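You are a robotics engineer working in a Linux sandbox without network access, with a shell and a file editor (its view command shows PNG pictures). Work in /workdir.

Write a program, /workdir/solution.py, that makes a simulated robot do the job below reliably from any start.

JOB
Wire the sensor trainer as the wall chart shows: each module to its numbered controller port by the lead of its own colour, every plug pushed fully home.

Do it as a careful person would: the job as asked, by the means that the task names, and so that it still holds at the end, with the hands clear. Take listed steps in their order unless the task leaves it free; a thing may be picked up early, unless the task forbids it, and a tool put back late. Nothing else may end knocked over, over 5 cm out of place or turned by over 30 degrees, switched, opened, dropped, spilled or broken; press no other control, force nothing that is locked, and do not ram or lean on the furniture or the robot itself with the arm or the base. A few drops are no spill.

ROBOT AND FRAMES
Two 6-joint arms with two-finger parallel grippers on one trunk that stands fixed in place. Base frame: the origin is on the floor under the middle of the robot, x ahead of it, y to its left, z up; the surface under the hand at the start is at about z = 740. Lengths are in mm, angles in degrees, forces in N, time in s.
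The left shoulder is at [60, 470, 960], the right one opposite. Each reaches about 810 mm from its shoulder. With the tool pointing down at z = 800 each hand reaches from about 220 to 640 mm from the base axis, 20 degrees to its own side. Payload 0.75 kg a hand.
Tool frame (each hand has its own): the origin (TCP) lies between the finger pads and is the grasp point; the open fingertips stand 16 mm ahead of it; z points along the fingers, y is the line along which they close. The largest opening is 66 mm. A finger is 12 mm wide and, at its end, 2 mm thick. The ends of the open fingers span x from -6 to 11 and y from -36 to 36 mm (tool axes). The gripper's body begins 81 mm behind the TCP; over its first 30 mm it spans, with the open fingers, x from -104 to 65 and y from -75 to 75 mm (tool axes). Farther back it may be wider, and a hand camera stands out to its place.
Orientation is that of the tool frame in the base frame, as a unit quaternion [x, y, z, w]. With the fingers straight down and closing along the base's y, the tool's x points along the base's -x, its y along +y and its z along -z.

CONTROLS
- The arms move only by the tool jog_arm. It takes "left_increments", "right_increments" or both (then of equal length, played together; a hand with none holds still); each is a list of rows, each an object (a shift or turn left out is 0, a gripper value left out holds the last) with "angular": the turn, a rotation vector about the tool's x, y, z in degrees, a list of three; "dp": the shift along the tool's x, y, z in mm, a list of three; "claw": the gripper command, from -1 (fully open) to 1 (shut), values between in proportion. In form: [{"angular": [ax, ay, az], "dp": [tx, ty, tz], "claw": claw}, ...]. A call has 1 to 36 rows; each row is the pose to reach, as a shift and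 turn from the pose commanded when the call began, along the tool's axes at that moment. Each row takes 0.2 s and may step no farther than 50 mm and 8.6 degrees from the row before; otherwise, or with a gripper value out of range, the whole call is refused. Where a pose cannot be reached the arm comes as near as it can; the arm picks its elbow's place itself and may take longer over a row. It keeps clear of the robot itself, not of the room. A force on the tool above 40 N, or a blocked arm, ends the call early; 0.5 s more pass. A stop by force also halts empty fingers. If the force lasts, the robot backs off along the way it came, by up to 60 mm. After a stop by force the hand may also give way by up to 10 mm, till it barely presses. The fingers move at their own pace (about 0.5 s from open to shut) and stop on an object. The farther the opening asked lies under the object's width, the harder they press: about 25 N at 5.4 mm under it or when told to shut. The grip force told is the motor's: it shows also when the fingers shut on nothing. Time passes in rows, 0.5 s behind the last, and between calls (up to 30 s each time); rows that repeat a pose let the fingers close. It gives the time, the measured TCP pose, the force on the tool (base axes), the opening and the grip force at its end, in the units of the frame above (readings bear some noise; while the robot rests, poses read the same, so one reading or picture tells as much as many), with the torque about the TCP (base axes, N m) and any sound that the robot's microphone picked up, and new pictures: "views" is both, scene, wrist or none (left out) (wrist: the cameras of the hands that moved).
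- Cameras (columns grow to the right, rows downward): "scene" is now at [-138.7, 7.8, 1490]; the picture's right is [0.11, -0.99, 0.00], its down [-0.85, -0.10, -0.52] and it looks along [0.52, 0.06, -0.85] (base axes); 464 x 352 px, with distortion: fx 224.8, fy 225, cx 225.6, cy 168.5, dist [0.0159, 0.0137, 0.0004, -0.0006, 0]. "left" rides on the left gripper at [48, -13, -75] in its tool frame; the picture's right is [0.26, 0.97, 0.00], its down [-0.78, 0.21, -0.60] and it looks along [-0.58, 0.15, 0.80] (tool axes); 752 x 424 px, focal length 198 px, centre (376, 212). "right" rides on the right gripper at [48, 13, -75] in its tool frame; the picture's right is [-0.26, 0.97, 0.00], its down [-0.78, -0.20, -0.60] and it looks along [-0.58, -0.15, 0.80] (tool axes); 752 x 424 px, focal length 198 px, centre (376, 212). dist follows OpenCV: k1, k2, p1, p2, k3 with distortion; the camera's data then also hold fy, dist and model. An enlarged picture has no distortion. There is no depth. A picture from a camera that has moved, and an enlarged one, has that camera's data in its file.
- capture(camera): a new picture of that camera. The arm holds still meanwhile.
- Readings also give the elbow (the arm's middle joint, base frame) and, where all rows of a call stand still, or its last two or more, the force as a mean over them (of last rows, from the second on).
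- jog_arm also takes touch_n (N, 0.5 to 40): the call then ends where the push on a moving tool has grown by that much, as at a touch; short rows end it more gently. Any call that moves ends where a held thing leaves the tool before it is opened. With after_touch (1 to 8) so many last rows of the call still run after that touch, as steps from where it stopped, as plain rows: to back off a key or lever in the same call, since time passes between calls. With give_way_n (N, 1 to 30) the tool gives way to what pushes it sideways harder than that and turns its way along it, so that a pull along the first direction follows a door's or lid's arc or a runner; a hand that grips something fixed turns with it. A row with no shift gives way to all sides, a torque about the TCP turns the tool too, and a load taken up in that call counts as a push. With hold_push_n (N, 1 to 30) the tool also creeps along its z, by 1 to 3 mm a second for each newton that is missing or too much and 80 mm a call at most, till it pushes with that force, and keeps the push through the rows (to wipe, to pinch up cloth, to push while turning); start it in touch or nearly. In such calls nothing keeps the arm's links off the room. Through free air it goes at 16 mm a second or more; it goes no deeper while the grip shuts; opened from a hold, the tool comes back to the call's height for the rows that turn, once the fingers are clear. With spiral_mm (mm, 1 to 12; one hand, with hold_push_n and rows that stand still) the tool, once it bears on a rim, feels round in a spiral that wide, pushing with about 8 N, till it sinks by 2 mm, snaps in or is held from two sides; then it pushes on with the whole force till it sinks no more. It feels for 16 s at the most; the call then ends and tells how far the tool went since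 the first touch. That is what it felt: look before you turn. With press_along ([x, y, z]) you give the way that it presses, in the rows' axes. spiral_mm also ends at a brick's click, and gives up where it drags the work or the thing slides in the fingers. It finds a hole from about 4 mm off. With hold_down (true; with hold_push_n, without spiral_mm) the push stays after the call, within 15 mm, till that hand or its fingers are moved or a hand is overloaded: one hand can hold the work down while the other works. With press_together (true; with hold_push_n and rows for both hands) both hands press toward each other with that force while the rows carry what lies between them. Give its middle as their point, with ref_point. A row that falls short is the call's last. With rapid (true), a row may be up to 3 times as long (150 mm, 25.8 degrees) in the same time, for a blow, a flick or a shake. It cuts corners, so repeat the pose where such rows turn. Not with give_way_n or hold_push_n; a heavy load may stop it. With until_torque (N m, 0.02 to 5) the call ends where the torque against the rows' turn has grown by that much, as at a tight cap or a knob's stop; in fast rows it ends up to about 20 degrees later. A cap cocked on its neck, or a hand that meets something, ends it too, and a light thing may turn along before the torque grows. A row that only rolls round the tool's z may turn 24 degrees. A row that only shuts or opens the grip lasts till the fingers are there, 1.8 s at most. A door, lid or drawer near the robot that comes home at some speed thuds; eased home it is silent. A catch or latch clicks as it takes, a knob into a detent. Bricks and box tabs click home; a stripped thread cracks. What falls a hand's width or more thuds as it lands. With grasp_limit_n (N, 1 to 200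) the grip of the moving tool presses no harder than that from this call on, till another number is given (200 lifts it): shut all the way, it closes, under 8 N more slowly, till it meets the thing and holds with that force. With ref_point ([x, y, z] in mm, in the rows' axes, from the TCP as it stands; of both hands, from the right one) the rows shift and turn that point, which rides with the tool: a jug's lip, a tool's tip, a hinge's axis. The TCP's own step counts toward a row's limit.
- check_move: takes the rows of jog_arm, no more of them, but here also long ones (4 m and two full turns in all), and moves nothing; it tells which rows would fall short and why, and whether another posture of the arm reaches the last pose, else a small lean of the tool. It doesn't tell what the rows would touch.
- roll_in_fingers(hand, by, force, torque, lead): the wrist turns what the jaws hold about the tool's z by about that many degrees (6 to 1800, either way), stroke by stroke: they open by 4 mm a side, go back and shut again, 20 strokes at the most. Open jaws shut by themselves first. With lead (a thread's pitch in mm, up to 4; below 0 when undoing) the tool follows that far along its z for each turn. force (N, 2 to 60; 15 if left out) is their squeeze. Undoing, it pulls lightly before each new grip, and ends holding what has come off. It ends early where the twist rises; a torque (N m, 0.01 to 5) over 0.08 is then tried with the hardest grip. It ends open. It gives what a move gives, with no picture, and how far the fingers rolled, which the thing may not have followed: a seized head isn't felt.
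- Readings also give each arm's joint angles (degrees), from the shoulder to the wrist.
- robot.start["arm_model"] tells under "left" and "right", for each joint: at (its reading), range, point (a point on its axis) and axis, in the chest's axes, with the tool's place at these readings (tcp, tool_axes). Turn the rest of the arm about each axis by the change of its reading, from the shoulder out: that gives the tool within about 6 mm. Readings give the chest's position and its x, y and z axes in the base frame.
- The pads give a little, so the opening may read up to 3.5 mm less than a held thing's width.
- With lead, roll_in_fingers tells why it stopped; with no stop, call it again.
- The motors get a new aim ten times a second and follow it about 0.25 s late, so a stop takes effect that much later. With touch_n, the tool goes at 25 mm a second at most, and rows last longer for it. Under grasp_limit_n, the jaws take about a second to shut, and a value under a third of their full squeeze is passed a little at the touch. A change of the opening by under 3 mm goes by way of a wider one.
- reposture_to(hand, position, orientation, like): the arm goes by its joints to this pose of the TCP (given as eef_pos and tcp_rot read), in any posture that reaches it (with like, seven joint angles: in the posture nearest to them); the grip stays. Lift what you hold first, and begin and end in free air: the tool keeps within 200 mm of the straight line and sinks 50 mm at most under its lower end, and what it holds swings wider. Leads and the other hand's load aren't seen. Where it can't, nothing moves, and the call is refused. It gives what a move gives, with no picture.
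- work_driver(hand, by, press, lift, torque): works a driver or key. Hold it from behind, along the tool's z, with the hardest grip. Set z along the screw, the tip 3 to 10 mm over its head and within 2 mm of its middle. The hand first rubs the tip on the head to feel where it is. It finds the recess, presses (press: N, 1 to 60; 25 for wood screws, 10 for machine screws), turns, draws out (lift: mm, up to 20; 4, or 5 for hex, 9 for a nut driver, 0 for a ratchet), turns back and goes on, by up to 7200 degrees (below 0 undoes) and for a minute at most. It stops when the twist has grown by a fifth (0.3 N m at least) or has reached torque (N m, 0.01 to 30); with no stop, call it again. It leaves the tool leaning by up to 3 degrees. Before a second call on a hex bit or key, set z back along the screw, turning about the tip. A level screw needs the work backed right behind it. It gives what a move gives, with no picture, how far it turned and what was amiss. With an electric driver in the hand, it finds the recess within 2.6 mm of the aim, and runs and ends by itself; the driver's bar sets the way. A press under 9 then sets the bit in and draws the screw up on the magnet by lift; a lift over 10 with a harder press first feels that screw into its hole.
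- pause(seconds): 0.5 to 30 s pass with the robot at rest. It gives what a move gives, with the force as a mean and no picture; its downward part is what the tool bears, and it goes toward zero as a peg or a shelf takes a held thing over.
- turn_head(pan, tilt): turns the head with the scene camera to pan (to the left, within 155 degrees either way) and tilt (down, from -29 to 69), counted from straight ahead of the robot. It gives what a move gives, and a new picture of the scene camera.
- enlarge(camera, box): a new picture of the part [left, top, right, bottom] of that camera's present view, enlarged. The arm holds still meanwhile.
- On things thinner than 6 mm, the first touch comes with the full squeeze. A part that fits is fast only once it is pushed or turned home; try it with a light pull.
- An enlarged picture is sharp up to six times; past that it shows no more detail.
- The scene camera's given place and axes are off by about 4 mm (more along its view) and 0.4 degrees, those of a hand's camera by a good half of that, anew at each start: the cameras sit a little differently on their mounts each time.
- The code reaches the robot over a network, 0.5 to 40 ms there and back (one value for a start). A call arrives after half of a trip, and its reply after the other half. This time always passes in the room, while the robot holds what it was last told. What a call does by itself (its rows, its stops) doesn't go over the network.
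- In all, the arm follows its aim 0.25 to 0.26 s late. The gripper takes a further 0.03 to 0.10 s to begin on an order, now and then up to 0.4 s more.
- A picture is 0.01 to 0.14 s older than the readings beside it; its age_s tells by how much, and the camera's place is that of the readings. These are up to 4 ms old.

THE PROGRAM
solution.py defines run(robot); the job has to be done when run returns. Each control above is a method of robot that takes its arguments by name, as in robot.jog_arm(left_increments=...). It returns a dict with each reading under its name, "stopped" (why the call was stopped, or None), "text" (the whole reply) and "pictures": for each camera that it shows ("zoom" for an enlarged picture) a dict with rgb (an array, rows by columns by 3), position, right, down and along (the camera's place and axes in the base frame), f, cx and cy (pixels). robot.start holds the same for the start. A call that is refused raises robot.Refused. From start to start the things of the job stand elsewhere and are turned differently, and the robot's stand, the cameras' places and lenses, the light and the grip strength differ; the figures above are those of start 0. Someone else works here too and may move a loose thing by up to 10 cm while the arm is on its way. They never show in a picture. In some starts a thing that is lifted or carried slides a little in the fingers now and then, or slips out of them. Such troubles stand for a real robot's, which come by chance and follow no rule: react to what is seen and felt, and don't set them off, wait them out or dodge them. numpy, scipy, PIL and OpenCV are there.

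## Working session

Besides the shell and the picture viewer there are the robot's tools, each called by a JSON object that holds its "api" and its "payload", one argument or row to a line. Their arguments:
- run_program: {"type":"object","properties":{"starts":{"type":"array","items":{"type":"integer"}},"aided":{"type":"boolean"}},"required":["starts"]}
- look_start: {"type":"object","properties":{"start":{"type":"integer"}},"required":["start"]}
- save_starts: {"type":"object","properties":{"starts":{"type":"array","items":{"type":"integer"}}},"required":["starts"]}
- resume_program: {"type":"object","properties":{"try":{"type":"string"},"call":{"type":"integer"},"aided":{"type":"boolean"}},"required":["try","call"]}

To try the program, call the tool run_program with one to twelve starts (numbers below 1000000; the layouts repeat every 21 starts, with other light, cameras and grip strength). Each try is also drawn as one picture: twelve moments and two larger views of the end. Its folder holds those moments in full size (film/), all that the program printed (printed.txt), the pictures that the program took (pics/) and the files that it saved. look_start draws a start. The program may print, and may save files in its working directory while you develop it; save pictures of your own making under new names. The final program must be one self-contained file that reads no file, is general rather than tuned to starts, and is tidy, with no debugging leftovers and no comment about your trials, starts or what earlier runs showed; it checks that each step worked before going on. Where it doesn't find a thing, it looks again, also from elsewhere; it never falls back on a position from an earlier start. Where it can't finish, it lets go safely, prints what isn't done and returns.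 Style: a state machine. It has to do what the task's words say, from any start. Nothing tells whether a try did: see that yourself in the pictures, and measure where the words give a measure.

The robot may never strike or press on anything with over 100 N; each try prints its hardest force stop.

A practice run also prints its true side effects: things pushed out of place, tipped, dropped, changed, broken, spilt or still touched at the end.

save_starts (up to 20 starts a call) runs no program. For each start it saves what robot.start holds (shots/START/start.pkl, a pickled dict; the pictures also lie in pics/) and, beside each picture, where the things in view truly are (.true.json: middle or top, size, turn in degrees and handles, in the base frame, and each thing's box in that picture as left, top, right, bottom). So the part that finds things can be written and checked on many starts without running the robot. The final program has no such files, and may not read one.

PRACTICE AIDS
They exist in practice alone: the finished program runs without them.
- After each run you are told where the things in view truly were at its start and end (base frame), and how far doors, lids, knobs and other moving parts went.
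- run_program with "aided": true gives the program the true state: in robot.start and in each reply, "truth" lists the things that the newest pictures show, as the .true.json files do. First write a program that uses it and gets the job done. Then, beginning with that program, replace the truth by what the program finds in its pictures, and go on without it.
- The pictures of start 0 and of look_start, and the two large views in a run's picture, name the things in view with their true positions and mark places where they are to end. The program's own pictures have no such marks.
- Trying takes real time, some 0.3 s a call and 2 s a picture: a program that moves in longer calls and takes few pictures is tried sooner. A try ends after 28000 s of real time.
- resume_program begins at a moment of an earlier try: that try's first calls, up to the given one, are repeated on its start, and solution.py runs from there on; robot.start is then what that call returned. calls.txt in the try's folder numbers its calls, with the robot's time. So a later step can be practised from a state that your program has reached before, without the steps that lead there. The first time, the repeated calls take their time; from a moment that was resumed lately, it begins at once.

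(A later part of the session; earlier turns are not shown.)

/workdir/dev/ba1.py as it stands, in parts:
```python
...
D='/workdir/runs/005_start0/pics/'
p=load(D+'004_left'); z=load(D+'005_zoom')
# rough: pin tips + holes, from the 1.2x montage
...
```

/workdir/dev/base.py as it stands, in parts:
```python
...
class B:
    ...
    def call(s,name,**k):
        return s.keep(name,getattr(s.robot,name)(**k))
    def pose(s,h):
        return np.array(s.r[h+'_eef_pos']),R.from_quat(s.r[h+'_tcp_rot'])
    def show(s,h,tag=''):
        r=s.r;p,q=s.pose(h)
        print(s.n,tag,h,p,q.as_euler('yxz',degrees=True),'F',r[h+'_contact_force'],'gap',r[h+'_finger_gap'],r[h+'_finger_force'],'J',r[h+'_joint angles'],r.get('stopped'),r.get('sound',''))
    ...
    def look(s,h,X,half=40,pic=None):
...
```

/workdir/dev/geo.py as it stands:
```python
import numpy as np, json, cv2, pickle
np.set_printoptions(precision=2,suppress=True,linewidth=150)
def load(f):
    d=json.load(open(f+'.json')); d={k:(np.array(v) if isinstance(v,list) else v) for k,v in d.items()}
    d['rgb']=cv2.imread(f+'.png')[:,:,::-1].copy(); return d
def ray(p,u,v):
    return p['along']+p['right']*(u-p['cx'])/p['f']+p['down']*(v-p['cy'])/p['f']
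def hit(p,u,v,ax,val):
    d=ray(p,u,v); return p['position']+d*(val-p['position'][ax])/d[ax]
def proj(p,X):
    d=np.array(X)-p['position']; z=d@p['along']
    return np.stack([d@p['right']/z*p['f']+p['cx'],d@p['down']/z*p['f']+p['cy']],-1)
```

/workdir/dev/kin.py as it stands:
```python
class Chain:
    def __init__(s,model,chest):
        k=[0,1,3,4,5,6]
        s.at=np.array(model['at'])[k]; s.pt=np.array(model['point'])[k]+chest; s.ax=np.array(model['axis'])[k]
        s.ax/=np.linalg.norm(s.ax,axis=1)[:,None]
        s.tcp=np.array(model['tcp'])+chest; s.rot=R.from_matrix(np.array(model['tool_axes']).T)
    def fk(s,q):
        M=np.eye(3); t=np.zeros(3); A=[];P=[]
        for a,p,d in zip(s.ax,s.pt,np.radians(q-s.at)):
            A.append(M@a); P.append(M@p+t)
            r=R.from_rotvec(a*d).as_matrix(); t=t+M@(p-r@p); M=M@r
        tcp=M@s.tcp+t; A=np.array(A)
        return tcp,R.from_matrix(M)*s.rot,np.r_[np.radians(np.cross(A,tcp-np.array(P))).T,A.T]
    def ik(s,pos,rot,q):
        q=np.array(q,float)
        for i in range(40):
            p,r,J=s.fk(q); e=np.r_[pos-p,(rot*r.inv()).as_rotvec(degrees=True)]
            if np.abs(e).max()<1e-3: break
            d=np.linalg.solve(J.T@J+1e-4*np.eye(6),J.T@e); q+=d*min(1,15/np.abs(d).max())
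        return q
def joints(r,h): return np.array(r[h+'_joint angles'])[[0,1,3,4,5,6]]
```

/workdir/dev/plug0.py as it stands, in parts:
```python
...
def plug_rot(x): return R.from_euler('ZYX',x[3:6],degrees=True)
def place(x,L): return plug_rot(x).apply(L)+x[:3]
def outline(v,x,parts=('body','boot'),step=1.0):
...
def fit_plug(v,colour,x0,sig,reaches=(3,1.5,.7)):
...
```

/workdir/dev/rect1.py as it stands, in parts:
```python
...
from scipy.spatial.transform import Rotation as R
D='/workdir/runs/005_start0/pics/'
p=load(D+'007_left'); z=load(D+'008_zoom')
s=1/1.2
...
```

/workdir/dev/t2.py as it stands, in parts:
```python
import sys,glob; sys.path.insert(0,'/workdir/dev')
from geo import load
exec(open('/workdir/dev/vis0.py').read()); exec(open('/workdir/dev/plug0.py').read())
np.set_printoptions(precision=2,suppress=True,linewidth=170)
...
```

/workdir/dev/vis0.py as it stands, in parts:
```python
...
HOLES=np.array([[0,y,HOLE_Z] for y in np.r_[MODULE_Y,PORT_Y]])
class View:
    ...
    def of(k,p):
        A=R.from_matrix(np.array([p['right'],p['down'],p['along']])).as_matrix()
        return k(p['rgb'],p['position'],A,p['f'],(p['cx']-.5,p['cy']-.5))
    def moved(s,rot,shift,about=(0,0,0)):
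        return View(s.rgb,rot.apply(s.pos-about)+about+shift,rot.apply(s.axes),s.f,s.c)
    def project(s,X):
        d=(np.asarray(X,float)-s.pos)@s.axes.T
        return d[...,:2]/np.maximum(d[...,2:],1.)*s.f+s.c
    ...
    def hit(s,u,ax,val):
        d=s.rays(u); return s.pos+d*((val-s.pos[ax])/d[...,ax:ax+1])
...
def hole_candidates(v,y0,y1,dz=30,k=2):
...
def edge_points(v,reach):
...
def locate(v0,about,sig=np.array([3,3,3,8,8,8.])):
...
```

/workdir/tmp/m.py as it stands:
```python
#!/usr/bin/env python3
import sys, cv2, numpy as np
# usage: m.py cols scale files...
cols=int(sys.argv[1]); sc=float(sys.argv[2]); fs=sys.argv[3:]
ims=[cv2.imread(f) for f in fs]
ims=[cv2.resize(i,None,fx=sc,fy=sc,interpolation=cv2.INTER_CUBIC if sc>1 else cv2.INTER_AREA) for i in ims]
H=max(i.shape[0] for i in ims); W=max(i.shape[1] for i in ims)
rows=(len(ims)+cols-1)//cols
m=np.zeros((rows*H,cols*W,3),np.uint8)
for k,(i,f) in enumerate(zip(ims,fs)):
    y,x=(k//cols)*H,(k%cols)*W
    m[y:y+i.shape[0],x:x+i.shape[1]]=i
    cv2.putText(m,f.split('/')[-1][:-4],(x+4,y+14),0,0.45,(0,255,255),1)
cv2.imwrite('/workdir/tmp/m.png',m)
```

View /workdir/tmp/m.png

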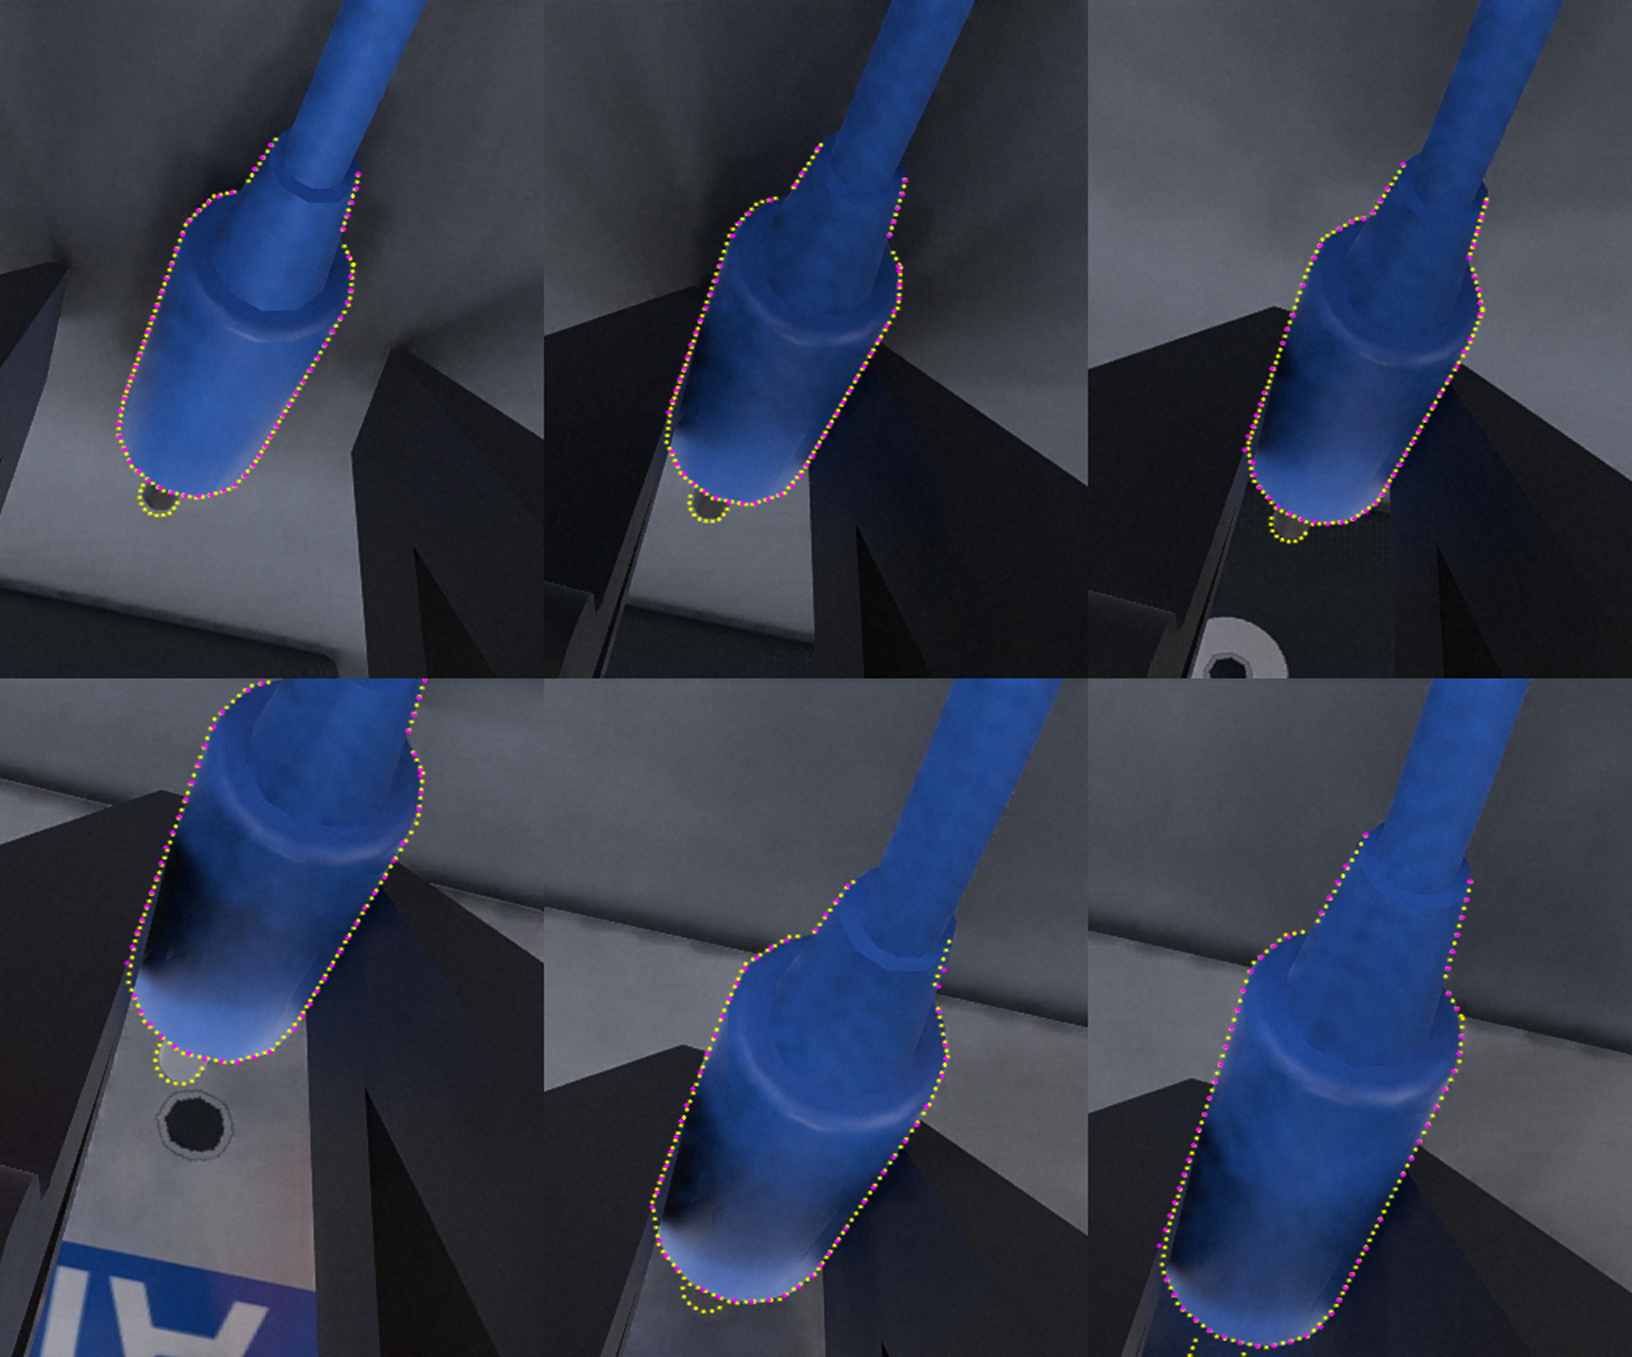

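```bash
cd /workdir; cat > dev/arm0.py <<'E'
STIFF=np.array([1.1,3.0,4.2,.6,1.5,.25])
def ori(tilt,yaw=0,roll=0):
    return R.from_euler('yxz',[180-tilt,roll,yaw],degrees=True)
class Arm:
    def __init__(s,b,h,model,chest):
        s.b,s.h=b,h; s.ch=Chain(model,np.array(chest)); s.fix=np.zeros(6); s.side=np.array([-1,1,-1,0,0,0.]); s.bias=np.zeros(6)
        s.aim=b.pose(h)
    def q(s): return s.ch.ik(*s.b.pose(s.h),joints(s.b.r,s.h))
    def true(s):
        p,r=s.b.pose(s.h); return Rt.inv().apply(p-O)+s.fix[3:],R.from_rotvec(s.fix[:3],degrees=True)*Rt.inv()*r
    def read(s,p,r): return Rt.apply(p-s.fix[3:])+O,Rt*R.from_rotvec(-s.fix[:3],degrees=True)*r
    def lag(s,q,side):
        reach=np.linalg.norm((s.ch.fk(q)[0]-s.ch.pt[1])[:2])
        play=np.array([.25,.0031*reach,.9,.25,.3,.15]); sag=np.array([0,.55-.0034*reach,-.4,0,0,0])
        return sag+s.bias+side*play/2
    def send(s,qs,claw=None,**k):
        p0,r0=s.aim; rows=[]
        for q in qs:
            p,r,_=s.ch.fk(q); rows.append({'dp':list(r0.inv().apply(p-p0)),'angular':list((r0.inv()*r).as_rotvec(degrees=True))})
            if claw is not None: rows[-1]['claw']=claw
        rep=s.b.call('jog_arm',**{s.h+'_increments':rows},**k)
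        s.aim=s.b.pose(s.h) if rep['stopped'] else (p,r); s.cmd=qs[-1]
        if rep['stopped']: print('STOP',rep['stopped'])
        return rep
    def path(s,way,step):
        p0,r0=s.true(); q=s.q(); out=[]
        for p,r in way:
            w=(r*r0.inv()).as_rotvec(degrees=True); n=int(max(1,np.ceil(np.linalg.norm(p-p0)/step),np.ceil(np.linalg.norm(w)/5)))
            for f in np.arange(1,n+1)/n:
                qn=s.ch.ik(*s.read(p0+(p-p0)*f,R.from_rotvec(w*f,degrees=True)*r0),q)
                s.side=np.where(np.abs(qn-q)>.08,np.sign(qn-q),s.side); q=qn; out.append(q+s.lag(q,s.side))
            p0,r0=p,r
        return out,q
    def move(s,way,step=25,heading=None,claw=None,learn=True,**k):
        p,r=way[-1]
        if heading is not None: way=way[:-1]+[(p-heading,r)]
        qs,q=s.path(way,step)
        if heading is not None:
            qt=s.ch.ik(*s.read(p,r),q); side=np.sign(qt-q)
            qs+=[q+s.lag(q,-side)]
            n=max(3,int(np.linalg.norm(heading)/6))
            qs+=[q+(qt-q)*f+s.lag(qt,side) for f in np.arange(1,n+1)/n]; qs+=qs[-1:]; s.side=side; q=qt
        while qs:
            rep=s.send(qs[:36],claw,**(k if len(qs)<=36 else {})); qs=qs[36:]
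        e=q-s.q()
        if heading is not None and learn: s.bias+=.5*e
        pp,rr=s.true()
        print(s.b.n,s.h,'err',pp-p,(rr*r.inv()).as_rotvec(degrees=True),'dq',e,'F',rep[s.h+'_contact_force'],rep[s.h+'_finger_gap'])
        return rep
    def view(s,pic,fixed=True):
        v=View.of(pic).moved(Rt.inv(),-O,O)
        return v.moved(R.from_rotvec(s.fix[:3],degrees=True),s.fix[3:],Rt.inv().apply(s.b.pose(s.h)[0]-O)) if fixed else v
    def loc(s):
        v=s.view(s.b.call('capture',camera=s.h)['pictures'][s.h],False)
        r=locate(v,Rt.inv().apply(s.b.pose(s.h)[0]-O))
        if r is None: print('no loc'); return
        s.fix=r[0]; print('fix',r[0],r[2])
    def zoom(s,X,half):
        p,q=s.true(); p0,q0=s.b.pose(s.h)
        return s.view(s.b.look(s.h,p0+q0.apply(q.inv().apply(np.array(X)-p)),half)['pictures']['zoom'])
    def offset(s,q,force,at):
        p,r,J=s.ch.fk(q); F=Rt.apply(R.from_rotvec(-s.fix[:3],degrees=True).apply(force)); M=np.cross(r.apply(at),F)/1000
        return (np.degrees(J[:3].T@F)/1000+J[3:].T@M)/STIFF
Rt=R.from_euler('z',0.95,degrees=True); O=np.array([546,-13.3,752.])
def T(X): return Rt.inv().apply(np.array(X)-O)
def fitp(v,col,x0,sig):
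    x=fit_plug(v,col,x0,sig,(4,3,1.5))[0]
    return min([fit_plug(v,col,np.r_[x[:5],r],sig,(1,.6)) for r in(0,10,20)],key=lambda r:r[2])
E
cat > dev/e8.py <<'E'
def run(robot):
    b=B(robot); s=robot.start
    L,Rr=[Arm(b,h,s['arm_model'][h],s['chest position']) for h in('left','right')]
    for a in (L,Rr):
        p,r=b.pose(a.h); b.call('reposture_to',hand=a.h,position=list(p),orientation=list(r.as_quat())); a.aim=(p,r)
    L.fix=np.array([-1.7,2,.4,-6,-2,1.]); Rr.fix=np.array([3.5,3.3,-4.5,2,-11,-7.])
    Rr.move([(np.array([-120,-60,110.]),ori(45,62))])
    P=T([474,71,758]); q=ori(22); G=np.array([2,0,14.])
    down=np.array([.3,0,-1])
    L.move([(P+[-2,0,13]-55*down,q)],heading=10*down,claw=.3); L.loc()
    x=fitp(L.zoom(P,40),'blue',np.r_[P,0,0,0],np.array([5,5,1,5,2,30.])); print(x[:3]); P=x[0][:3]
    tcp=P+[-5,0,11]
    L.move([(tcp,q)],heading=40*down,learn=False)
    x=fitp(L.zoom(P,40),'blue',np.r_[P,0,0,0],np.array([5,5,3,5,2,30.])); print(x[:3],x[0][:3]-L.true()[0])
    L.send([L.cmd]*3,claw=1); b.show('left')
    L.move([(L.true()[0]+[0,0,25],q)])
    p,r=L.true(); x=fitp(L.zoom(p+[3,0,-12],40),'blue',np.r_[p+[5,0,-12],0,0,0],np.array([5,3,5,5,10,30.])); print(x[:3])
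    tip=r.inv().apply(place(x[0],[27,0,0])-p); ax=r.inv().apply(plug_rot(x[0]).apply([1,0,0])); print('tip',tip,'ax',ax)
    S=np.array([0,169,26.]); X=np.array([1.,0,0])
    q=R.align_vectors([X],[q.apply(ax)])[0]*q
    L.move([(S-14*X-q.apply(tip),q)],heading=12*X); L.loc()
    for i in range(6):
        L.move([(S-4*X-q.apply(tip),q)],heading=10*X)
    L.loc()
    L.move([(S-3*X-q.apply(tip),q)],heading=10*X)
    L.zoom(S-10*X,40)
    for d in (0,2,4,6,8):
        L.move([(S+d*X-q.apply(tip),q)],step=2)
    Rr.zoom(S-10*X,36)
    q0=L.q(); c0=L.cmd
    for F in (2,4,6,8,10,12,14,16,18,20,22):
        qq=L.q()
        rep=L.send([qq+L.lag(qq,L.side)+L.offset(qq,F*X,tip)]*3)
        p,r=L.true(); print(F,p+r.apply(tip)-S,(r*q.inv()).as_rotvec(degrees=True),rep['left_contact_force'],rep.get('heard'))
        if F%4==0: Rr.zoom(S-10*X,36)
        if rep.get('heard'): break
    Rr.zoom(S-10*X,36); L.zoom(S-10*X,40)
E
cat dev/base.py dev/kin.py dev/vis0.py dev/plug0.py dev/arm0.py dev/e8.py > solution.py
```

```text
(no output)
```

{"api": "run_program", "payload": {
  "starts": [0]
}}

```text
start 0: the program ran to its end; ended at 42 s after 40 calls; force stops 0; side effects: st blue patch a is still touched; picture: runs/011_start0/film.png
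truly, at the start (base frame, mm): red patch lead middle [352.0, 161.0, 754.0]; red plug middle [473.0, 189.0, 758.0], turned -89.0 degrees; red plug middle [474.0, 137.0, 758.0], turned -89.0 degrees; yellow patch lead middle [350.0, 279.0, 754.0]; yellow plug middle [471.0, 307.0, 758.0], turned -89.0 degrees; yellow plug middle [472.0, 255.0, 758.0], turned -89.0 degrees; blue patch lead middle [355.0, 43.0, 754.0]; blue plug middle [475.0, 71.0, 758.0], turned -89.0 degrees; blue plug middle [476.0, 19.0, 758.0], turned -89.0 degrees; green patch lead middle [356.0, -75.0, 754.0]; green plug middle [477.0, -47.0, 758.0], turned -89.0 degrees; green plug middle [478.0, -99.0, 758.0], turned -89.0 degrees; white patch lead middle [360.0, -311.0, 754.0]; white plug middle [481.0, -283.0, 758.0], turned -89.0 degrees; white plug middle [482.0, -335.0, 758.0], turned -89.0 degrees; orange patch lead middle [358.0, -193.0, 754.0]
truly, at the end (base frame, mm): red patch lead middle [352.0, 161.0, 754.0]; red plug middle [473.0, 189.0, 758.0], turned -89.0 degrees; red plug middle [474.0, 137.0, 758.0], turned -89.0 degrees; yellow patch lead middle [350.0, 279.0, 754.0]; yellow plug middle [471.0, 307.0, 758.0], turned -89.0 degrees; yellow plug middle [472.0, 255.0, 758.0], turned -89.0 degrees; blue patch lead middle [389.0, 104.0, 761.0]; blue plug middle [530.0, 158.0, 780.0], turned -91.0 degrees; blue plug middle [476.0, 18.0, 758.0], turned -90.0 degrees; green patch lead middle [356.0, -75.0, 754.0]; green plug middle [477.0, -47.0, 758.0], turned -89.0 degrees; green plug middle [478.0, -99.0, 758.0], turned -89.0 degrees; white patch lead middle [360.0, -311.0, 754.0]; white plug middle [481.0, -283.0, 758.0], turned -89.0 degrees; white plug middle [482.0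, -335.0, 758.0], turned -89.0 degrees; orange patch lead middle [358.0, -193.0, 754.0]
  -16.66]
9  left [475.4  70.  770.9] [154.81   1.71   0.74] F [-6.1, 6.0, 8.8] gap 10.8 24.8 J [50.9, 49.8, 0.0, 71.6, -28.5, 47.2, 68.7] None 
10 left err [ 0.19 -0.4  -0.4 ] [-0.02  0.03  0.19] dq [-0.01 -0.16  0.24 -0.04 -0.13 -0.15] F [0.0, -0.9, -5.4] 10.8
(array([-70.1 ,  81.67,  33.78,   0.27,   4.58,   5.32]), np.float64(0.859375), np.float64(0.07915895447581016))
tip [-22.08   1.24  26.03] ax [-0.89  0.    0.45]
12 left err [ 0.02 -1.    0.19] [-0.38 -0.15  0.17] dq [-0.04  0.03 -0.08  0.14  0.31 -0.49] F [-5.5, 4.0, 2.1] 10.8
fix [-2.13  1.55  0.37 -5.56 -2.63  0.98] [2 6 7 8 9]
14 left err [-0.86 -0.4   0.17] [ 0.11 -0.18 -0.08] dq [-0.17  0.08 -0.2   0.44  0.05 -0.41] F [-6.3, 5.0, 1.0] 10.8
15 left err [-0.45 -0.3  -0.63] [-0.06  0.07  0.11] dq [-0.05 -0.07  0.01 -0.05 -0.   -0.14] F [-6.6, 5.5, 1.5] 10.8
16 left err [ 0.85 -0.03  0.77] [0.03 0.32 0.24] dq [ 0.1  -0.12  0.54 -0.71 -0.56  0.59] F [-6.9, 6.8, 1.5] 10.8
17 left err [-0.84  0.6  -0.03] [-0.23  0.07 -0.16] dq [ 0.09  0.25 -0.47 -0.14  0.45  0.16] F [-6.4, 5.0, 1.4] 10.8
18 left err [ 0.65 -0.12  0.17] [-0.01 -0.16 -0.11] dq [ 0.02 -0.02  0.02  0.19  0.12 -0.04] F [-5.9, 4.9, 2.0] 10.8
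19 left err [-0.16 -0.71 -0.53] [0.08 0.18 0.02] dq [-0.06 -0.18  0.3  -0.28 -0.28  0.23] F [-6.2, 4.6, 2.0] 10.8
fix [-2.15  1.97  0.36 -5.11 -2.85  1.45] [0 2 6 7 8]
21 left err [ 0.1  -0.55  0.83] [-0.05 -0.1  -0.01] dq [-0.05  0.06  0.04  0.05 -0.02 -0.07] F [-5.8, 5.6, 2.4] 10.8
23 left err [-0.37  0.91  0.63] [ 0.06 -0.1   0.02] dq [ 0.01  0.21 -0.3   0.26  0.07 -0.22] F [-6.3, 5.2, 1.7] 10.8
24 left err [-1.2  -0.41  0.23] [-0.   -0.1  -0.23] dq [-0.12  0.18 -0.34  0.23  0.22 -0.14] F [-6.6, 4.5, 1.1] 10.8
25 left err [-1.7  -0.43 -0.07] [-0.03 -0.1  -0.12] dq [-0.17  0.19 -0.44  0.32  0.24 -0.39] F [-8.5, 6.8, 3.7] 10.8
26 left err [-2.9  -0.55 -0.07] [0.04 0.13 0.12] dq [-0.27  0.22 -0.41  0.08 -0.1  -0.46] F [-10.1, 7.1, 3.9] 10.8
27 left err [-2.8  -0.78 -0.07] [0.13 0.13 0.26] dq [-0.33  0.13 -0.23  0.13 -0.32 -0.6 ] F [-11.0, 7.3, 5.4] 10.8
2 [ 5.34 -0.55  0.01] [0.49 0.24 0.22] [-9.3, 5.5, 1.3] None
4 [ 6.25 -0.69  0.22] [ 0.59  0.23 -0.23] [-11.8, 4.4, 0.7] None
6 [ 6.48 -0.84  0.18] [ 0.61  0.12 -0.34] [-14.5, 8.0, 2.2] None
8 [ 7.08 -0.83 -0.11] [ 0.86  0.11 -0.4 ] [-16.5, 5.2, 2.0] None
10 [ 7.64 -0.98  0.02] [ 1.18 -0.12 -0.8 ] [-17.8, 2.9, 1.8] None
12 [ 8.41 -1.04  0.67] [ 1.5  -0.38 -1.19] [-19.6, 3.2, 0.2] None
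14 [11.76 -1.17  2.42] [ 2.   -1.01 -1.89] [-16.6, 2.3, -3.2] snap
```

```bash
cd /workdir; cat $(ls -d runs/* | tail -1)/printed.txt | cut -c1-200
```

```text
3 right err [-0.37 -2.18  0.6 ] [-0.37 -0.2   0.33] dq [ 0.14  0.32 -0.28  0.83 -0.15 -0.22] F [-4.4, -3.7, 2.4] 66.0
4 left err [-0.47  0.02  1.1 ] [ 0.06  0.08 -0.09] dq [-0.02  0.13  0.02 -0.13 -0.19  0.21] F [-5.5, 6.8, 2.0] 23.0
fix [-2.15  2.64  0.14 -4.39 -3.6   4.  ] [ 0  1  3  6 10 11]
(array([-69.88,  84.46,   5.13,  -0.24,   0.16,   7.28]), np.float64(0.9390243902439024), np.float64(0.0392798171490136))
7 left err [ 0.09 -3.58  6.87] [-0.29 -0.34 -0.31] dq [-0.23  0.52  0.38 -0.12 -0.41  0.36] F [-8.4, 8.2, 10.8] 23.5
(array([-68.51,  84.38,   6.35,  -0.27,   1.01,  13.29]), np.float64(0.9420289855072463), np.float64(0.053129602872491945)) [  6.29   3.5  -16.66]
9  left [475.4  70.  770.9] [154.81   1.71   0.74] F [-6.1, 6.0, 8.8] gap 10.8 24.8 J [50.9, 49.8, 0.0, 71.6, -28.5, 47.2, 68.7] None 
10 left err [ 0.19 -0.4  -0.4 ] [-0.02  0.03  0.19] dq [-0.01 -0.16  0.24 -0.04 -0.13 -0.15] F [0.0, -0.9, -5.4] 10.8
(array([-70.1 ,  81.67,  33.78,   0.27,   4.58,   5.32]), np.float64(0.859375), np.float64(0.07915895447581016))
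tip [-22.08   1.24  26.03] ax [-0.89  0.    0.45]
12 left err [ 0.02 -1.    0.19] [-0.38 -0.15  0.17] dq [-0.04  0.03 -0.08  0.14  0.31 -0.49] F [-5.5, 4.0, 2.1] 10.8
fix [-2.13  1.55  0.37 -5.56 -2.63  0.98] [2 6 7 8 9]
14 left err [-0.86 -0.4   0.17] [ 0.11 -0.18 -0.08] dq [-0.17  0.08 -0.2   0.44  0.05 -0.41] F [-6.3, 5.0, 1.0] 10.8
15 left err [-0.45 -0.3  -0.63] [-0.06  0.07  0.11] dq [-0.05 -0.07  0.01 -0.05 -0.   -0.14] F [-6.6, 5.5, 1.5] 10.8
16 left err [ 0.85 -0.03  0.77] [0.03 0.32 0.24] dq [ 0.1  -0.12  0.54 -0.71 -0.56  0.59] F [-6.9, 6.8, 1.5] 10.8
17 left err [-0.84  0.6  -0.03] [-0.23  0.07 -0.16] dq [ 0.09  0.25 -0.47 -0.14  0.45  0.16] F [-6.4, 5.0, 1.4] 10.8
18 left err [ 0.65 -0.12  0.17] [-0.01 -0.16 -0.11] dq [ 0.02 -0.02  0.02  0.19  0.12 -0.04] F [-5.9, 4.9, 2.0] 10.8
19 left err [-0.16 -0.71 -0.53] [0.08 0.18 0.02] dq [-0.06 -0.18  0.3  -0.28 -0.28  0.23] F [-6.2, 4.6, 2.0] 10.8
fix [-2.15  1.97  0.36 -5.11 -2.85  1.45] [0 2 6 7 8]
21 left err [ 0.1  -0.55  0.83] [-0.05 -0.1  -0.01] dq [-0.05  0.06  0.04  0.05 -0.02 -0.07] F [-5.8, 5.6, 2.4] 10.8
23 left err [-0.37  0.91  0.63] [ 0.06 -0.1   0.02] dq [ 0.01  0.21 -0.3   0.26  0.07 -0.22] F [-6.3, 5.2, 1.7] 10.8
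24 left err [-1.2  -0.41  0.23] [-0.   -0.1  -0.23] dq [-0.12  0.18 -0.34  0.23  0.22 -0.14] F [-6.6, 4.5, 1.1] 10.8
25 left err [-1.7  -0.43 -0.07] [-0.03 -0.1  -0.12] dq [-0.17  0.19 -0.44  0.32  0.24 -0.39] F [-8.5, 6.8, 3.7] 10.8
26 left err [-2.9  -0.55 -0.07] [0.04 0.13 0.12] dq [-0.27  0.22 -0.41  0.08 -0.1  -0.46] F [-10.1, 7.1, 3.9] 10.8
27 left err [-2.8  -0.78 -0.07] [0.13 0.13 0.26] dq [-0.33  0.13 -0.23  0.13 -0.32 -0.6 ] F [-11.0, 7.3, 5.4] 10.8
2 [ 5.34 -0.55  0.01] [0.49 0.24 0.22] [-9.3, 5.5, 1.3] None
4 [ 6.25 -0.69  0.22] [ 0.59  0.23 -0.23] [-11.8, 4.4, 0.7] None
6 [ 6.48 -0.84  0.18] [ 0.61  0.12 -0.34] [-14.5, 8.0, 2.2] None
8 [ 7.08 -0.83 -0.11] [ 0.86  0.11 -0.4 ] [-16.5, 5.2, 2.0] None
10 [ 7.64 -0.98  0.02] [ 1.18 -0.12 -0.8 ] [-17.8, 2.9, 1.8] None
12 [ 8.41 -1.04  0.67] [ 1.5  -0.38 -1.19] [-19.6, 3.2, 0.2] None
14 [11.76 -1.17  2.42] [ 2.   -1.01 -1.89] [-16.6, 2.3, -3.2] snap
```

```bash
cd /workdir; cd runs/011_start0/pics; f=($(ls *zoom.png)); echo ${f[@]}; python3 /workdir/tmp/m.py 3 0.8 ${f[@]:0:4} ${f[@]: -5}
```

```text
007_zoom.png 010_zoom.png 013_zoom.png 027_zoom.png 033_zoom.png 037_zoom.png 040_zoom.png 044_zoom.png 046_zoom.png 047_zoom.png
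```

View /workdir/tmp/m.png

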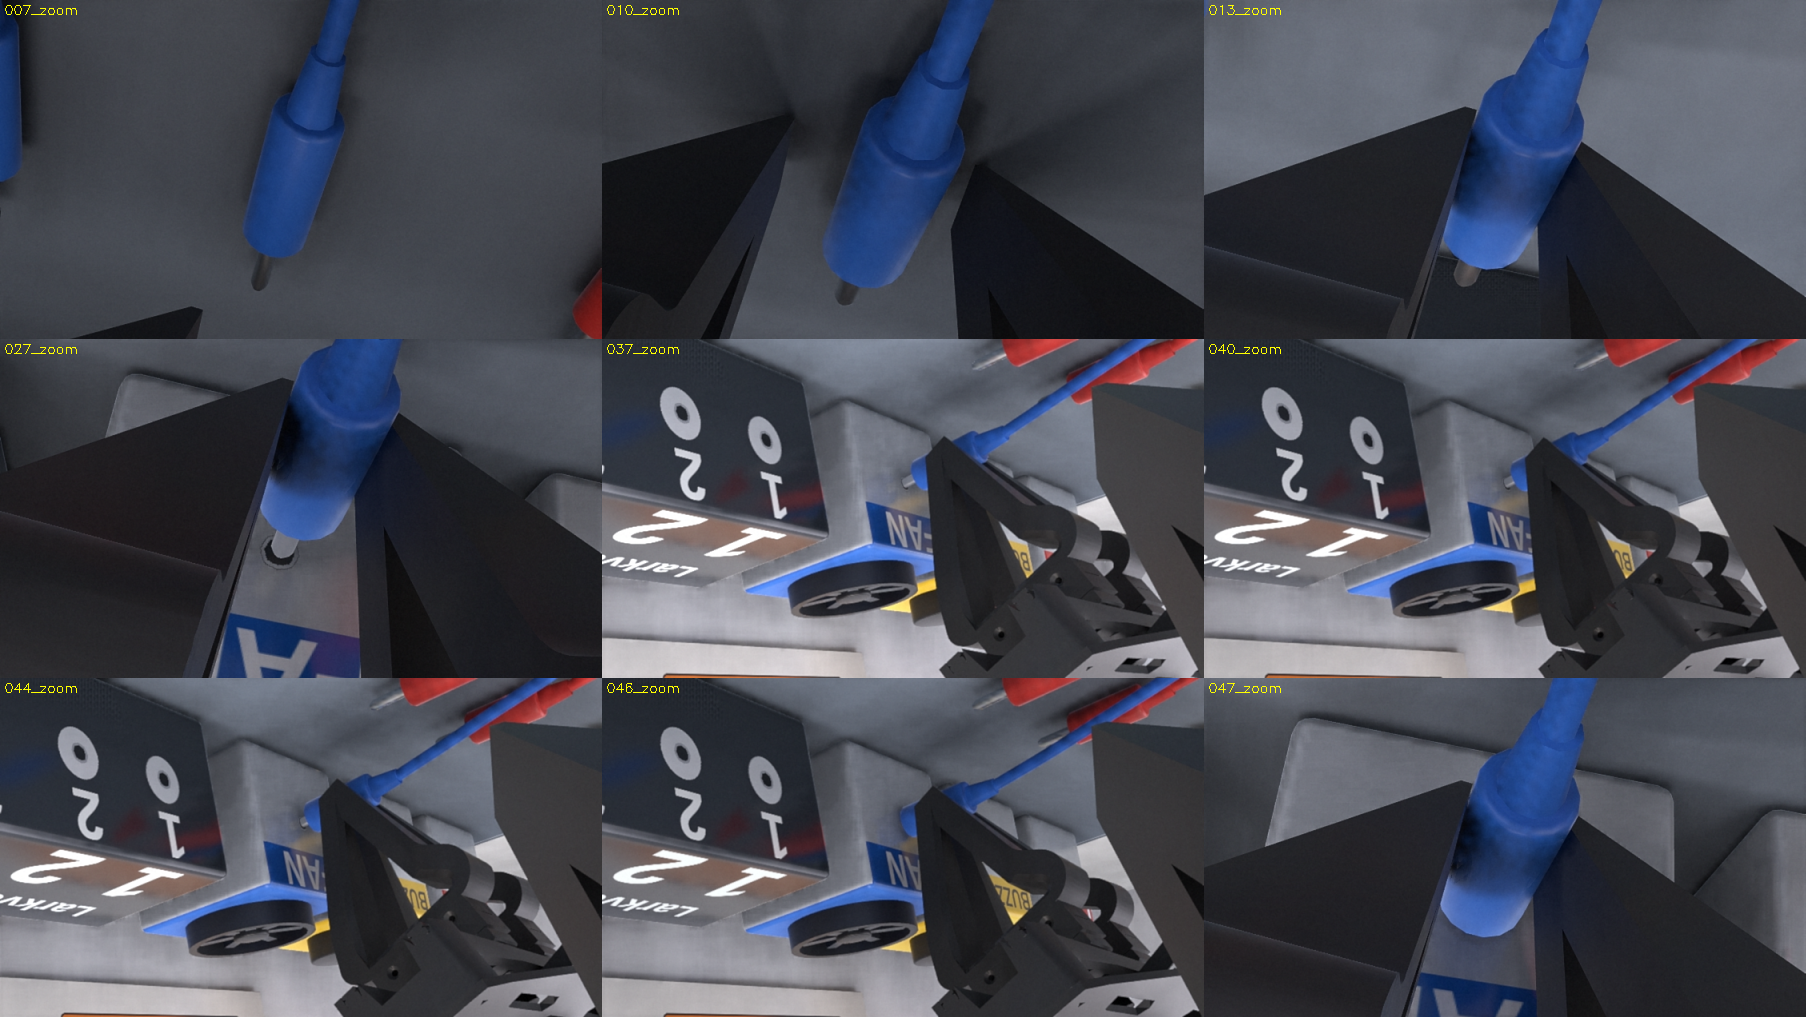

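```bash
cd /workdir; cat > dev/ba2.py <<'E'
import sys,glob; sys.path.insert(0,'/workdir/dev')
from geo import load
exec(open('/workdir/dev/vis0.py').read()); exec(open('/workdir/dev/plug0.py').read())
np.set_printoptions(precision=2,suppress=True,linewidth=170)
Rt=R.from_euler('z',0.95,degrees=True); O=np.array([546,-13.3,752.])
cols=['yellow','red','blue','green','orange','white']
data=[]
pairs=[('004_start0','004_left','005_zoom'),('004_start0','010_left','011_zoom'),('005_start0','004_left','005_zoom'),('005_start0','007_left','008_zoom'),('005_start0','011_left','012_zoom'),('005_start0','014_left','015_zoom'),('005_start0','019_right','021_zoom'),('005_start0','023_right','024_zoom'),('005_start0','026_right','027_zoom')]
for run,a,b in pairs:
    v=View.of(load(f'/workdir/runs/{run}/pics/{a}')).moved(Rt.inv(),-O,O); z=View.of(load(f'/workdir/runs/{run}/pics/{b}')).moved(Rt.inv(),-O,O)
    x,w,I,U,P,E=locate(v,v.pos); z=View(z.rgb,w.pos,w.axes,z.f,z.c); obs=[]
    for k,vv in enumerate((w,z)):
        C=hole_candidates(vv,max(v.pos[1]-300,-340),min(v.pos[1]+300,340),10,4)
        if len(C):
            d=np.linalg.norm(C[None]-HOLES[:,None],axis=2); I=np.nonzero(d.min(1)<2.5)[0]; obs.append(('h',k,I,vv.project(C[d.argmin(1)[I]])))
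        P,E=edge_points(vv,3); obs.append(('e',k,P,E))
        for i,c in enumerate(cols):
            for s in (26,-26):
                y=295-118*i+s; x0=np.array([-72,y,5,0,0,10.]); u=vv.project(x0[:3])
                if abs(y-v.pos[1])>200 or not(40<u[0]<710 and 30<u[1]<390): continue
                r=fit_plug(vv,c,x0,np.array([4,2,2,2,1,20.]),(4,2,1))
                if r[1]>.7:
                    L,N,px=outline(vv,r[0]); UU=vv.project(place(r[0],L)); j=np.linalg.norm(UU[None]-r[3][:,None],axis=2).argmin(1)
                    obs.append(('p',k,(plug_rot([0,0,0,0,0,r[0][5]]).apply(L[j]),N[j],y,px),r[3]))
    data.append(((w,z),obs))
def res(x,rep=False):
    X0,hz,lz,bz,cz,pp,m1,mp=x[:8]; out={'h':[],'e':[],'p':[]}
    H=np.array([[0,y,hz] for y in [m1+2*mp,m1+mp,m1,-m1,-m1-mp,-m1-2*mp]+list(pp*np.array([2.5,1.5,.5,-.5,-1.5,-2.5]))])
    for n,(vs,obs) in enumerate(data):
        c=x[8+6*n:14+6*n]; vs=[v.moved(R.from_rotvec(c[:3],degrees=True),c[3:],v.pos) for v in vs]
        for t,k,A,U in obs:
            v=vs[k]
            if len(U)==0: continue
            if t=='h': out[t].append((v.hit(U,0,0)-H[A])[:,1:].ravel()/.1)
            if t=='e': out[t].append((v.hit(U,0,0)[:,2]-np.array([lz,bz,cz])[A[:,3].astype(int)])/.4)
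            if t=='p': out[t].append(((v.project(A[0]+[X0,A[2],6])-U)*A[1]).sum(1)/A[3]/.4)
    if rep: print({k:(len(np.concatenate(v)),np.median(np.abs(np.concatenate(v)))) for k,v in out.items()})
    return np.concatenate(sum(out.values(),[]))
r=least_squares(res,np.r_[-72,26,37.5,0,0,36,169,74,np.zeros(6*len(data))],loss='cauchy'); res(r.x,True)
print('X0,hz,lz,bz,cz,pp,m1,mp',r.x[:8]); print(r.x[8:].reshape(-1,6))
E
time python3 dev/ba2.py
```

```text
{'h': (162, np.float64(0.4126328071383156)), 'e': (530, np.float64(0.3229992039104551)), 'p': (2966, np.float64(0.2466547004329715))}
X0,hz,lz,bz,cz,pp,m1,mp [-70.59  27.91  39.63   2.49   1.89  36.01 170.05  74.98]
[[-0.01 -1.93 -0.01 -5.92  0.87 -3.7 ]
 [-0.23 -0.56 -0.36 -0.    1.47 -0.14]
 [ 0.11 -1.23  0.08 -2.51 -0.32 -0.15]
 [ 0.14 -1.73  0.14 -4.71  1.53 -2.19]
 [ 0.19 -1.3   0.26 -3.37 -0.28 -1.3 ]
 [ 0.06 -1.68  0.12 -3.38 -0.2  -2.77]
 [ 0.11 -0.71  0.28 -0.82 -1.12 -0.19]
 [-0.24 -1.54 -0.35 -4.26  0.44 -1.55]
 [-0.08 -2.06  0.04 -5.07 -2.5  -3.13]]
numpy/_core/fromnumeric.py:3860: RuntimeWarning: Mean of empty slice.
  return _methods._mean(a, axis=axis, dtype=dtype,
numpy/_core/_methods.py:144: RuntimeWarning: invalid value encountered in scalar divide
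  ret = ret.dtype.type(ret / rcount)

real	0m6.976s
user	0m9.910s
sys	0m0.240s
```

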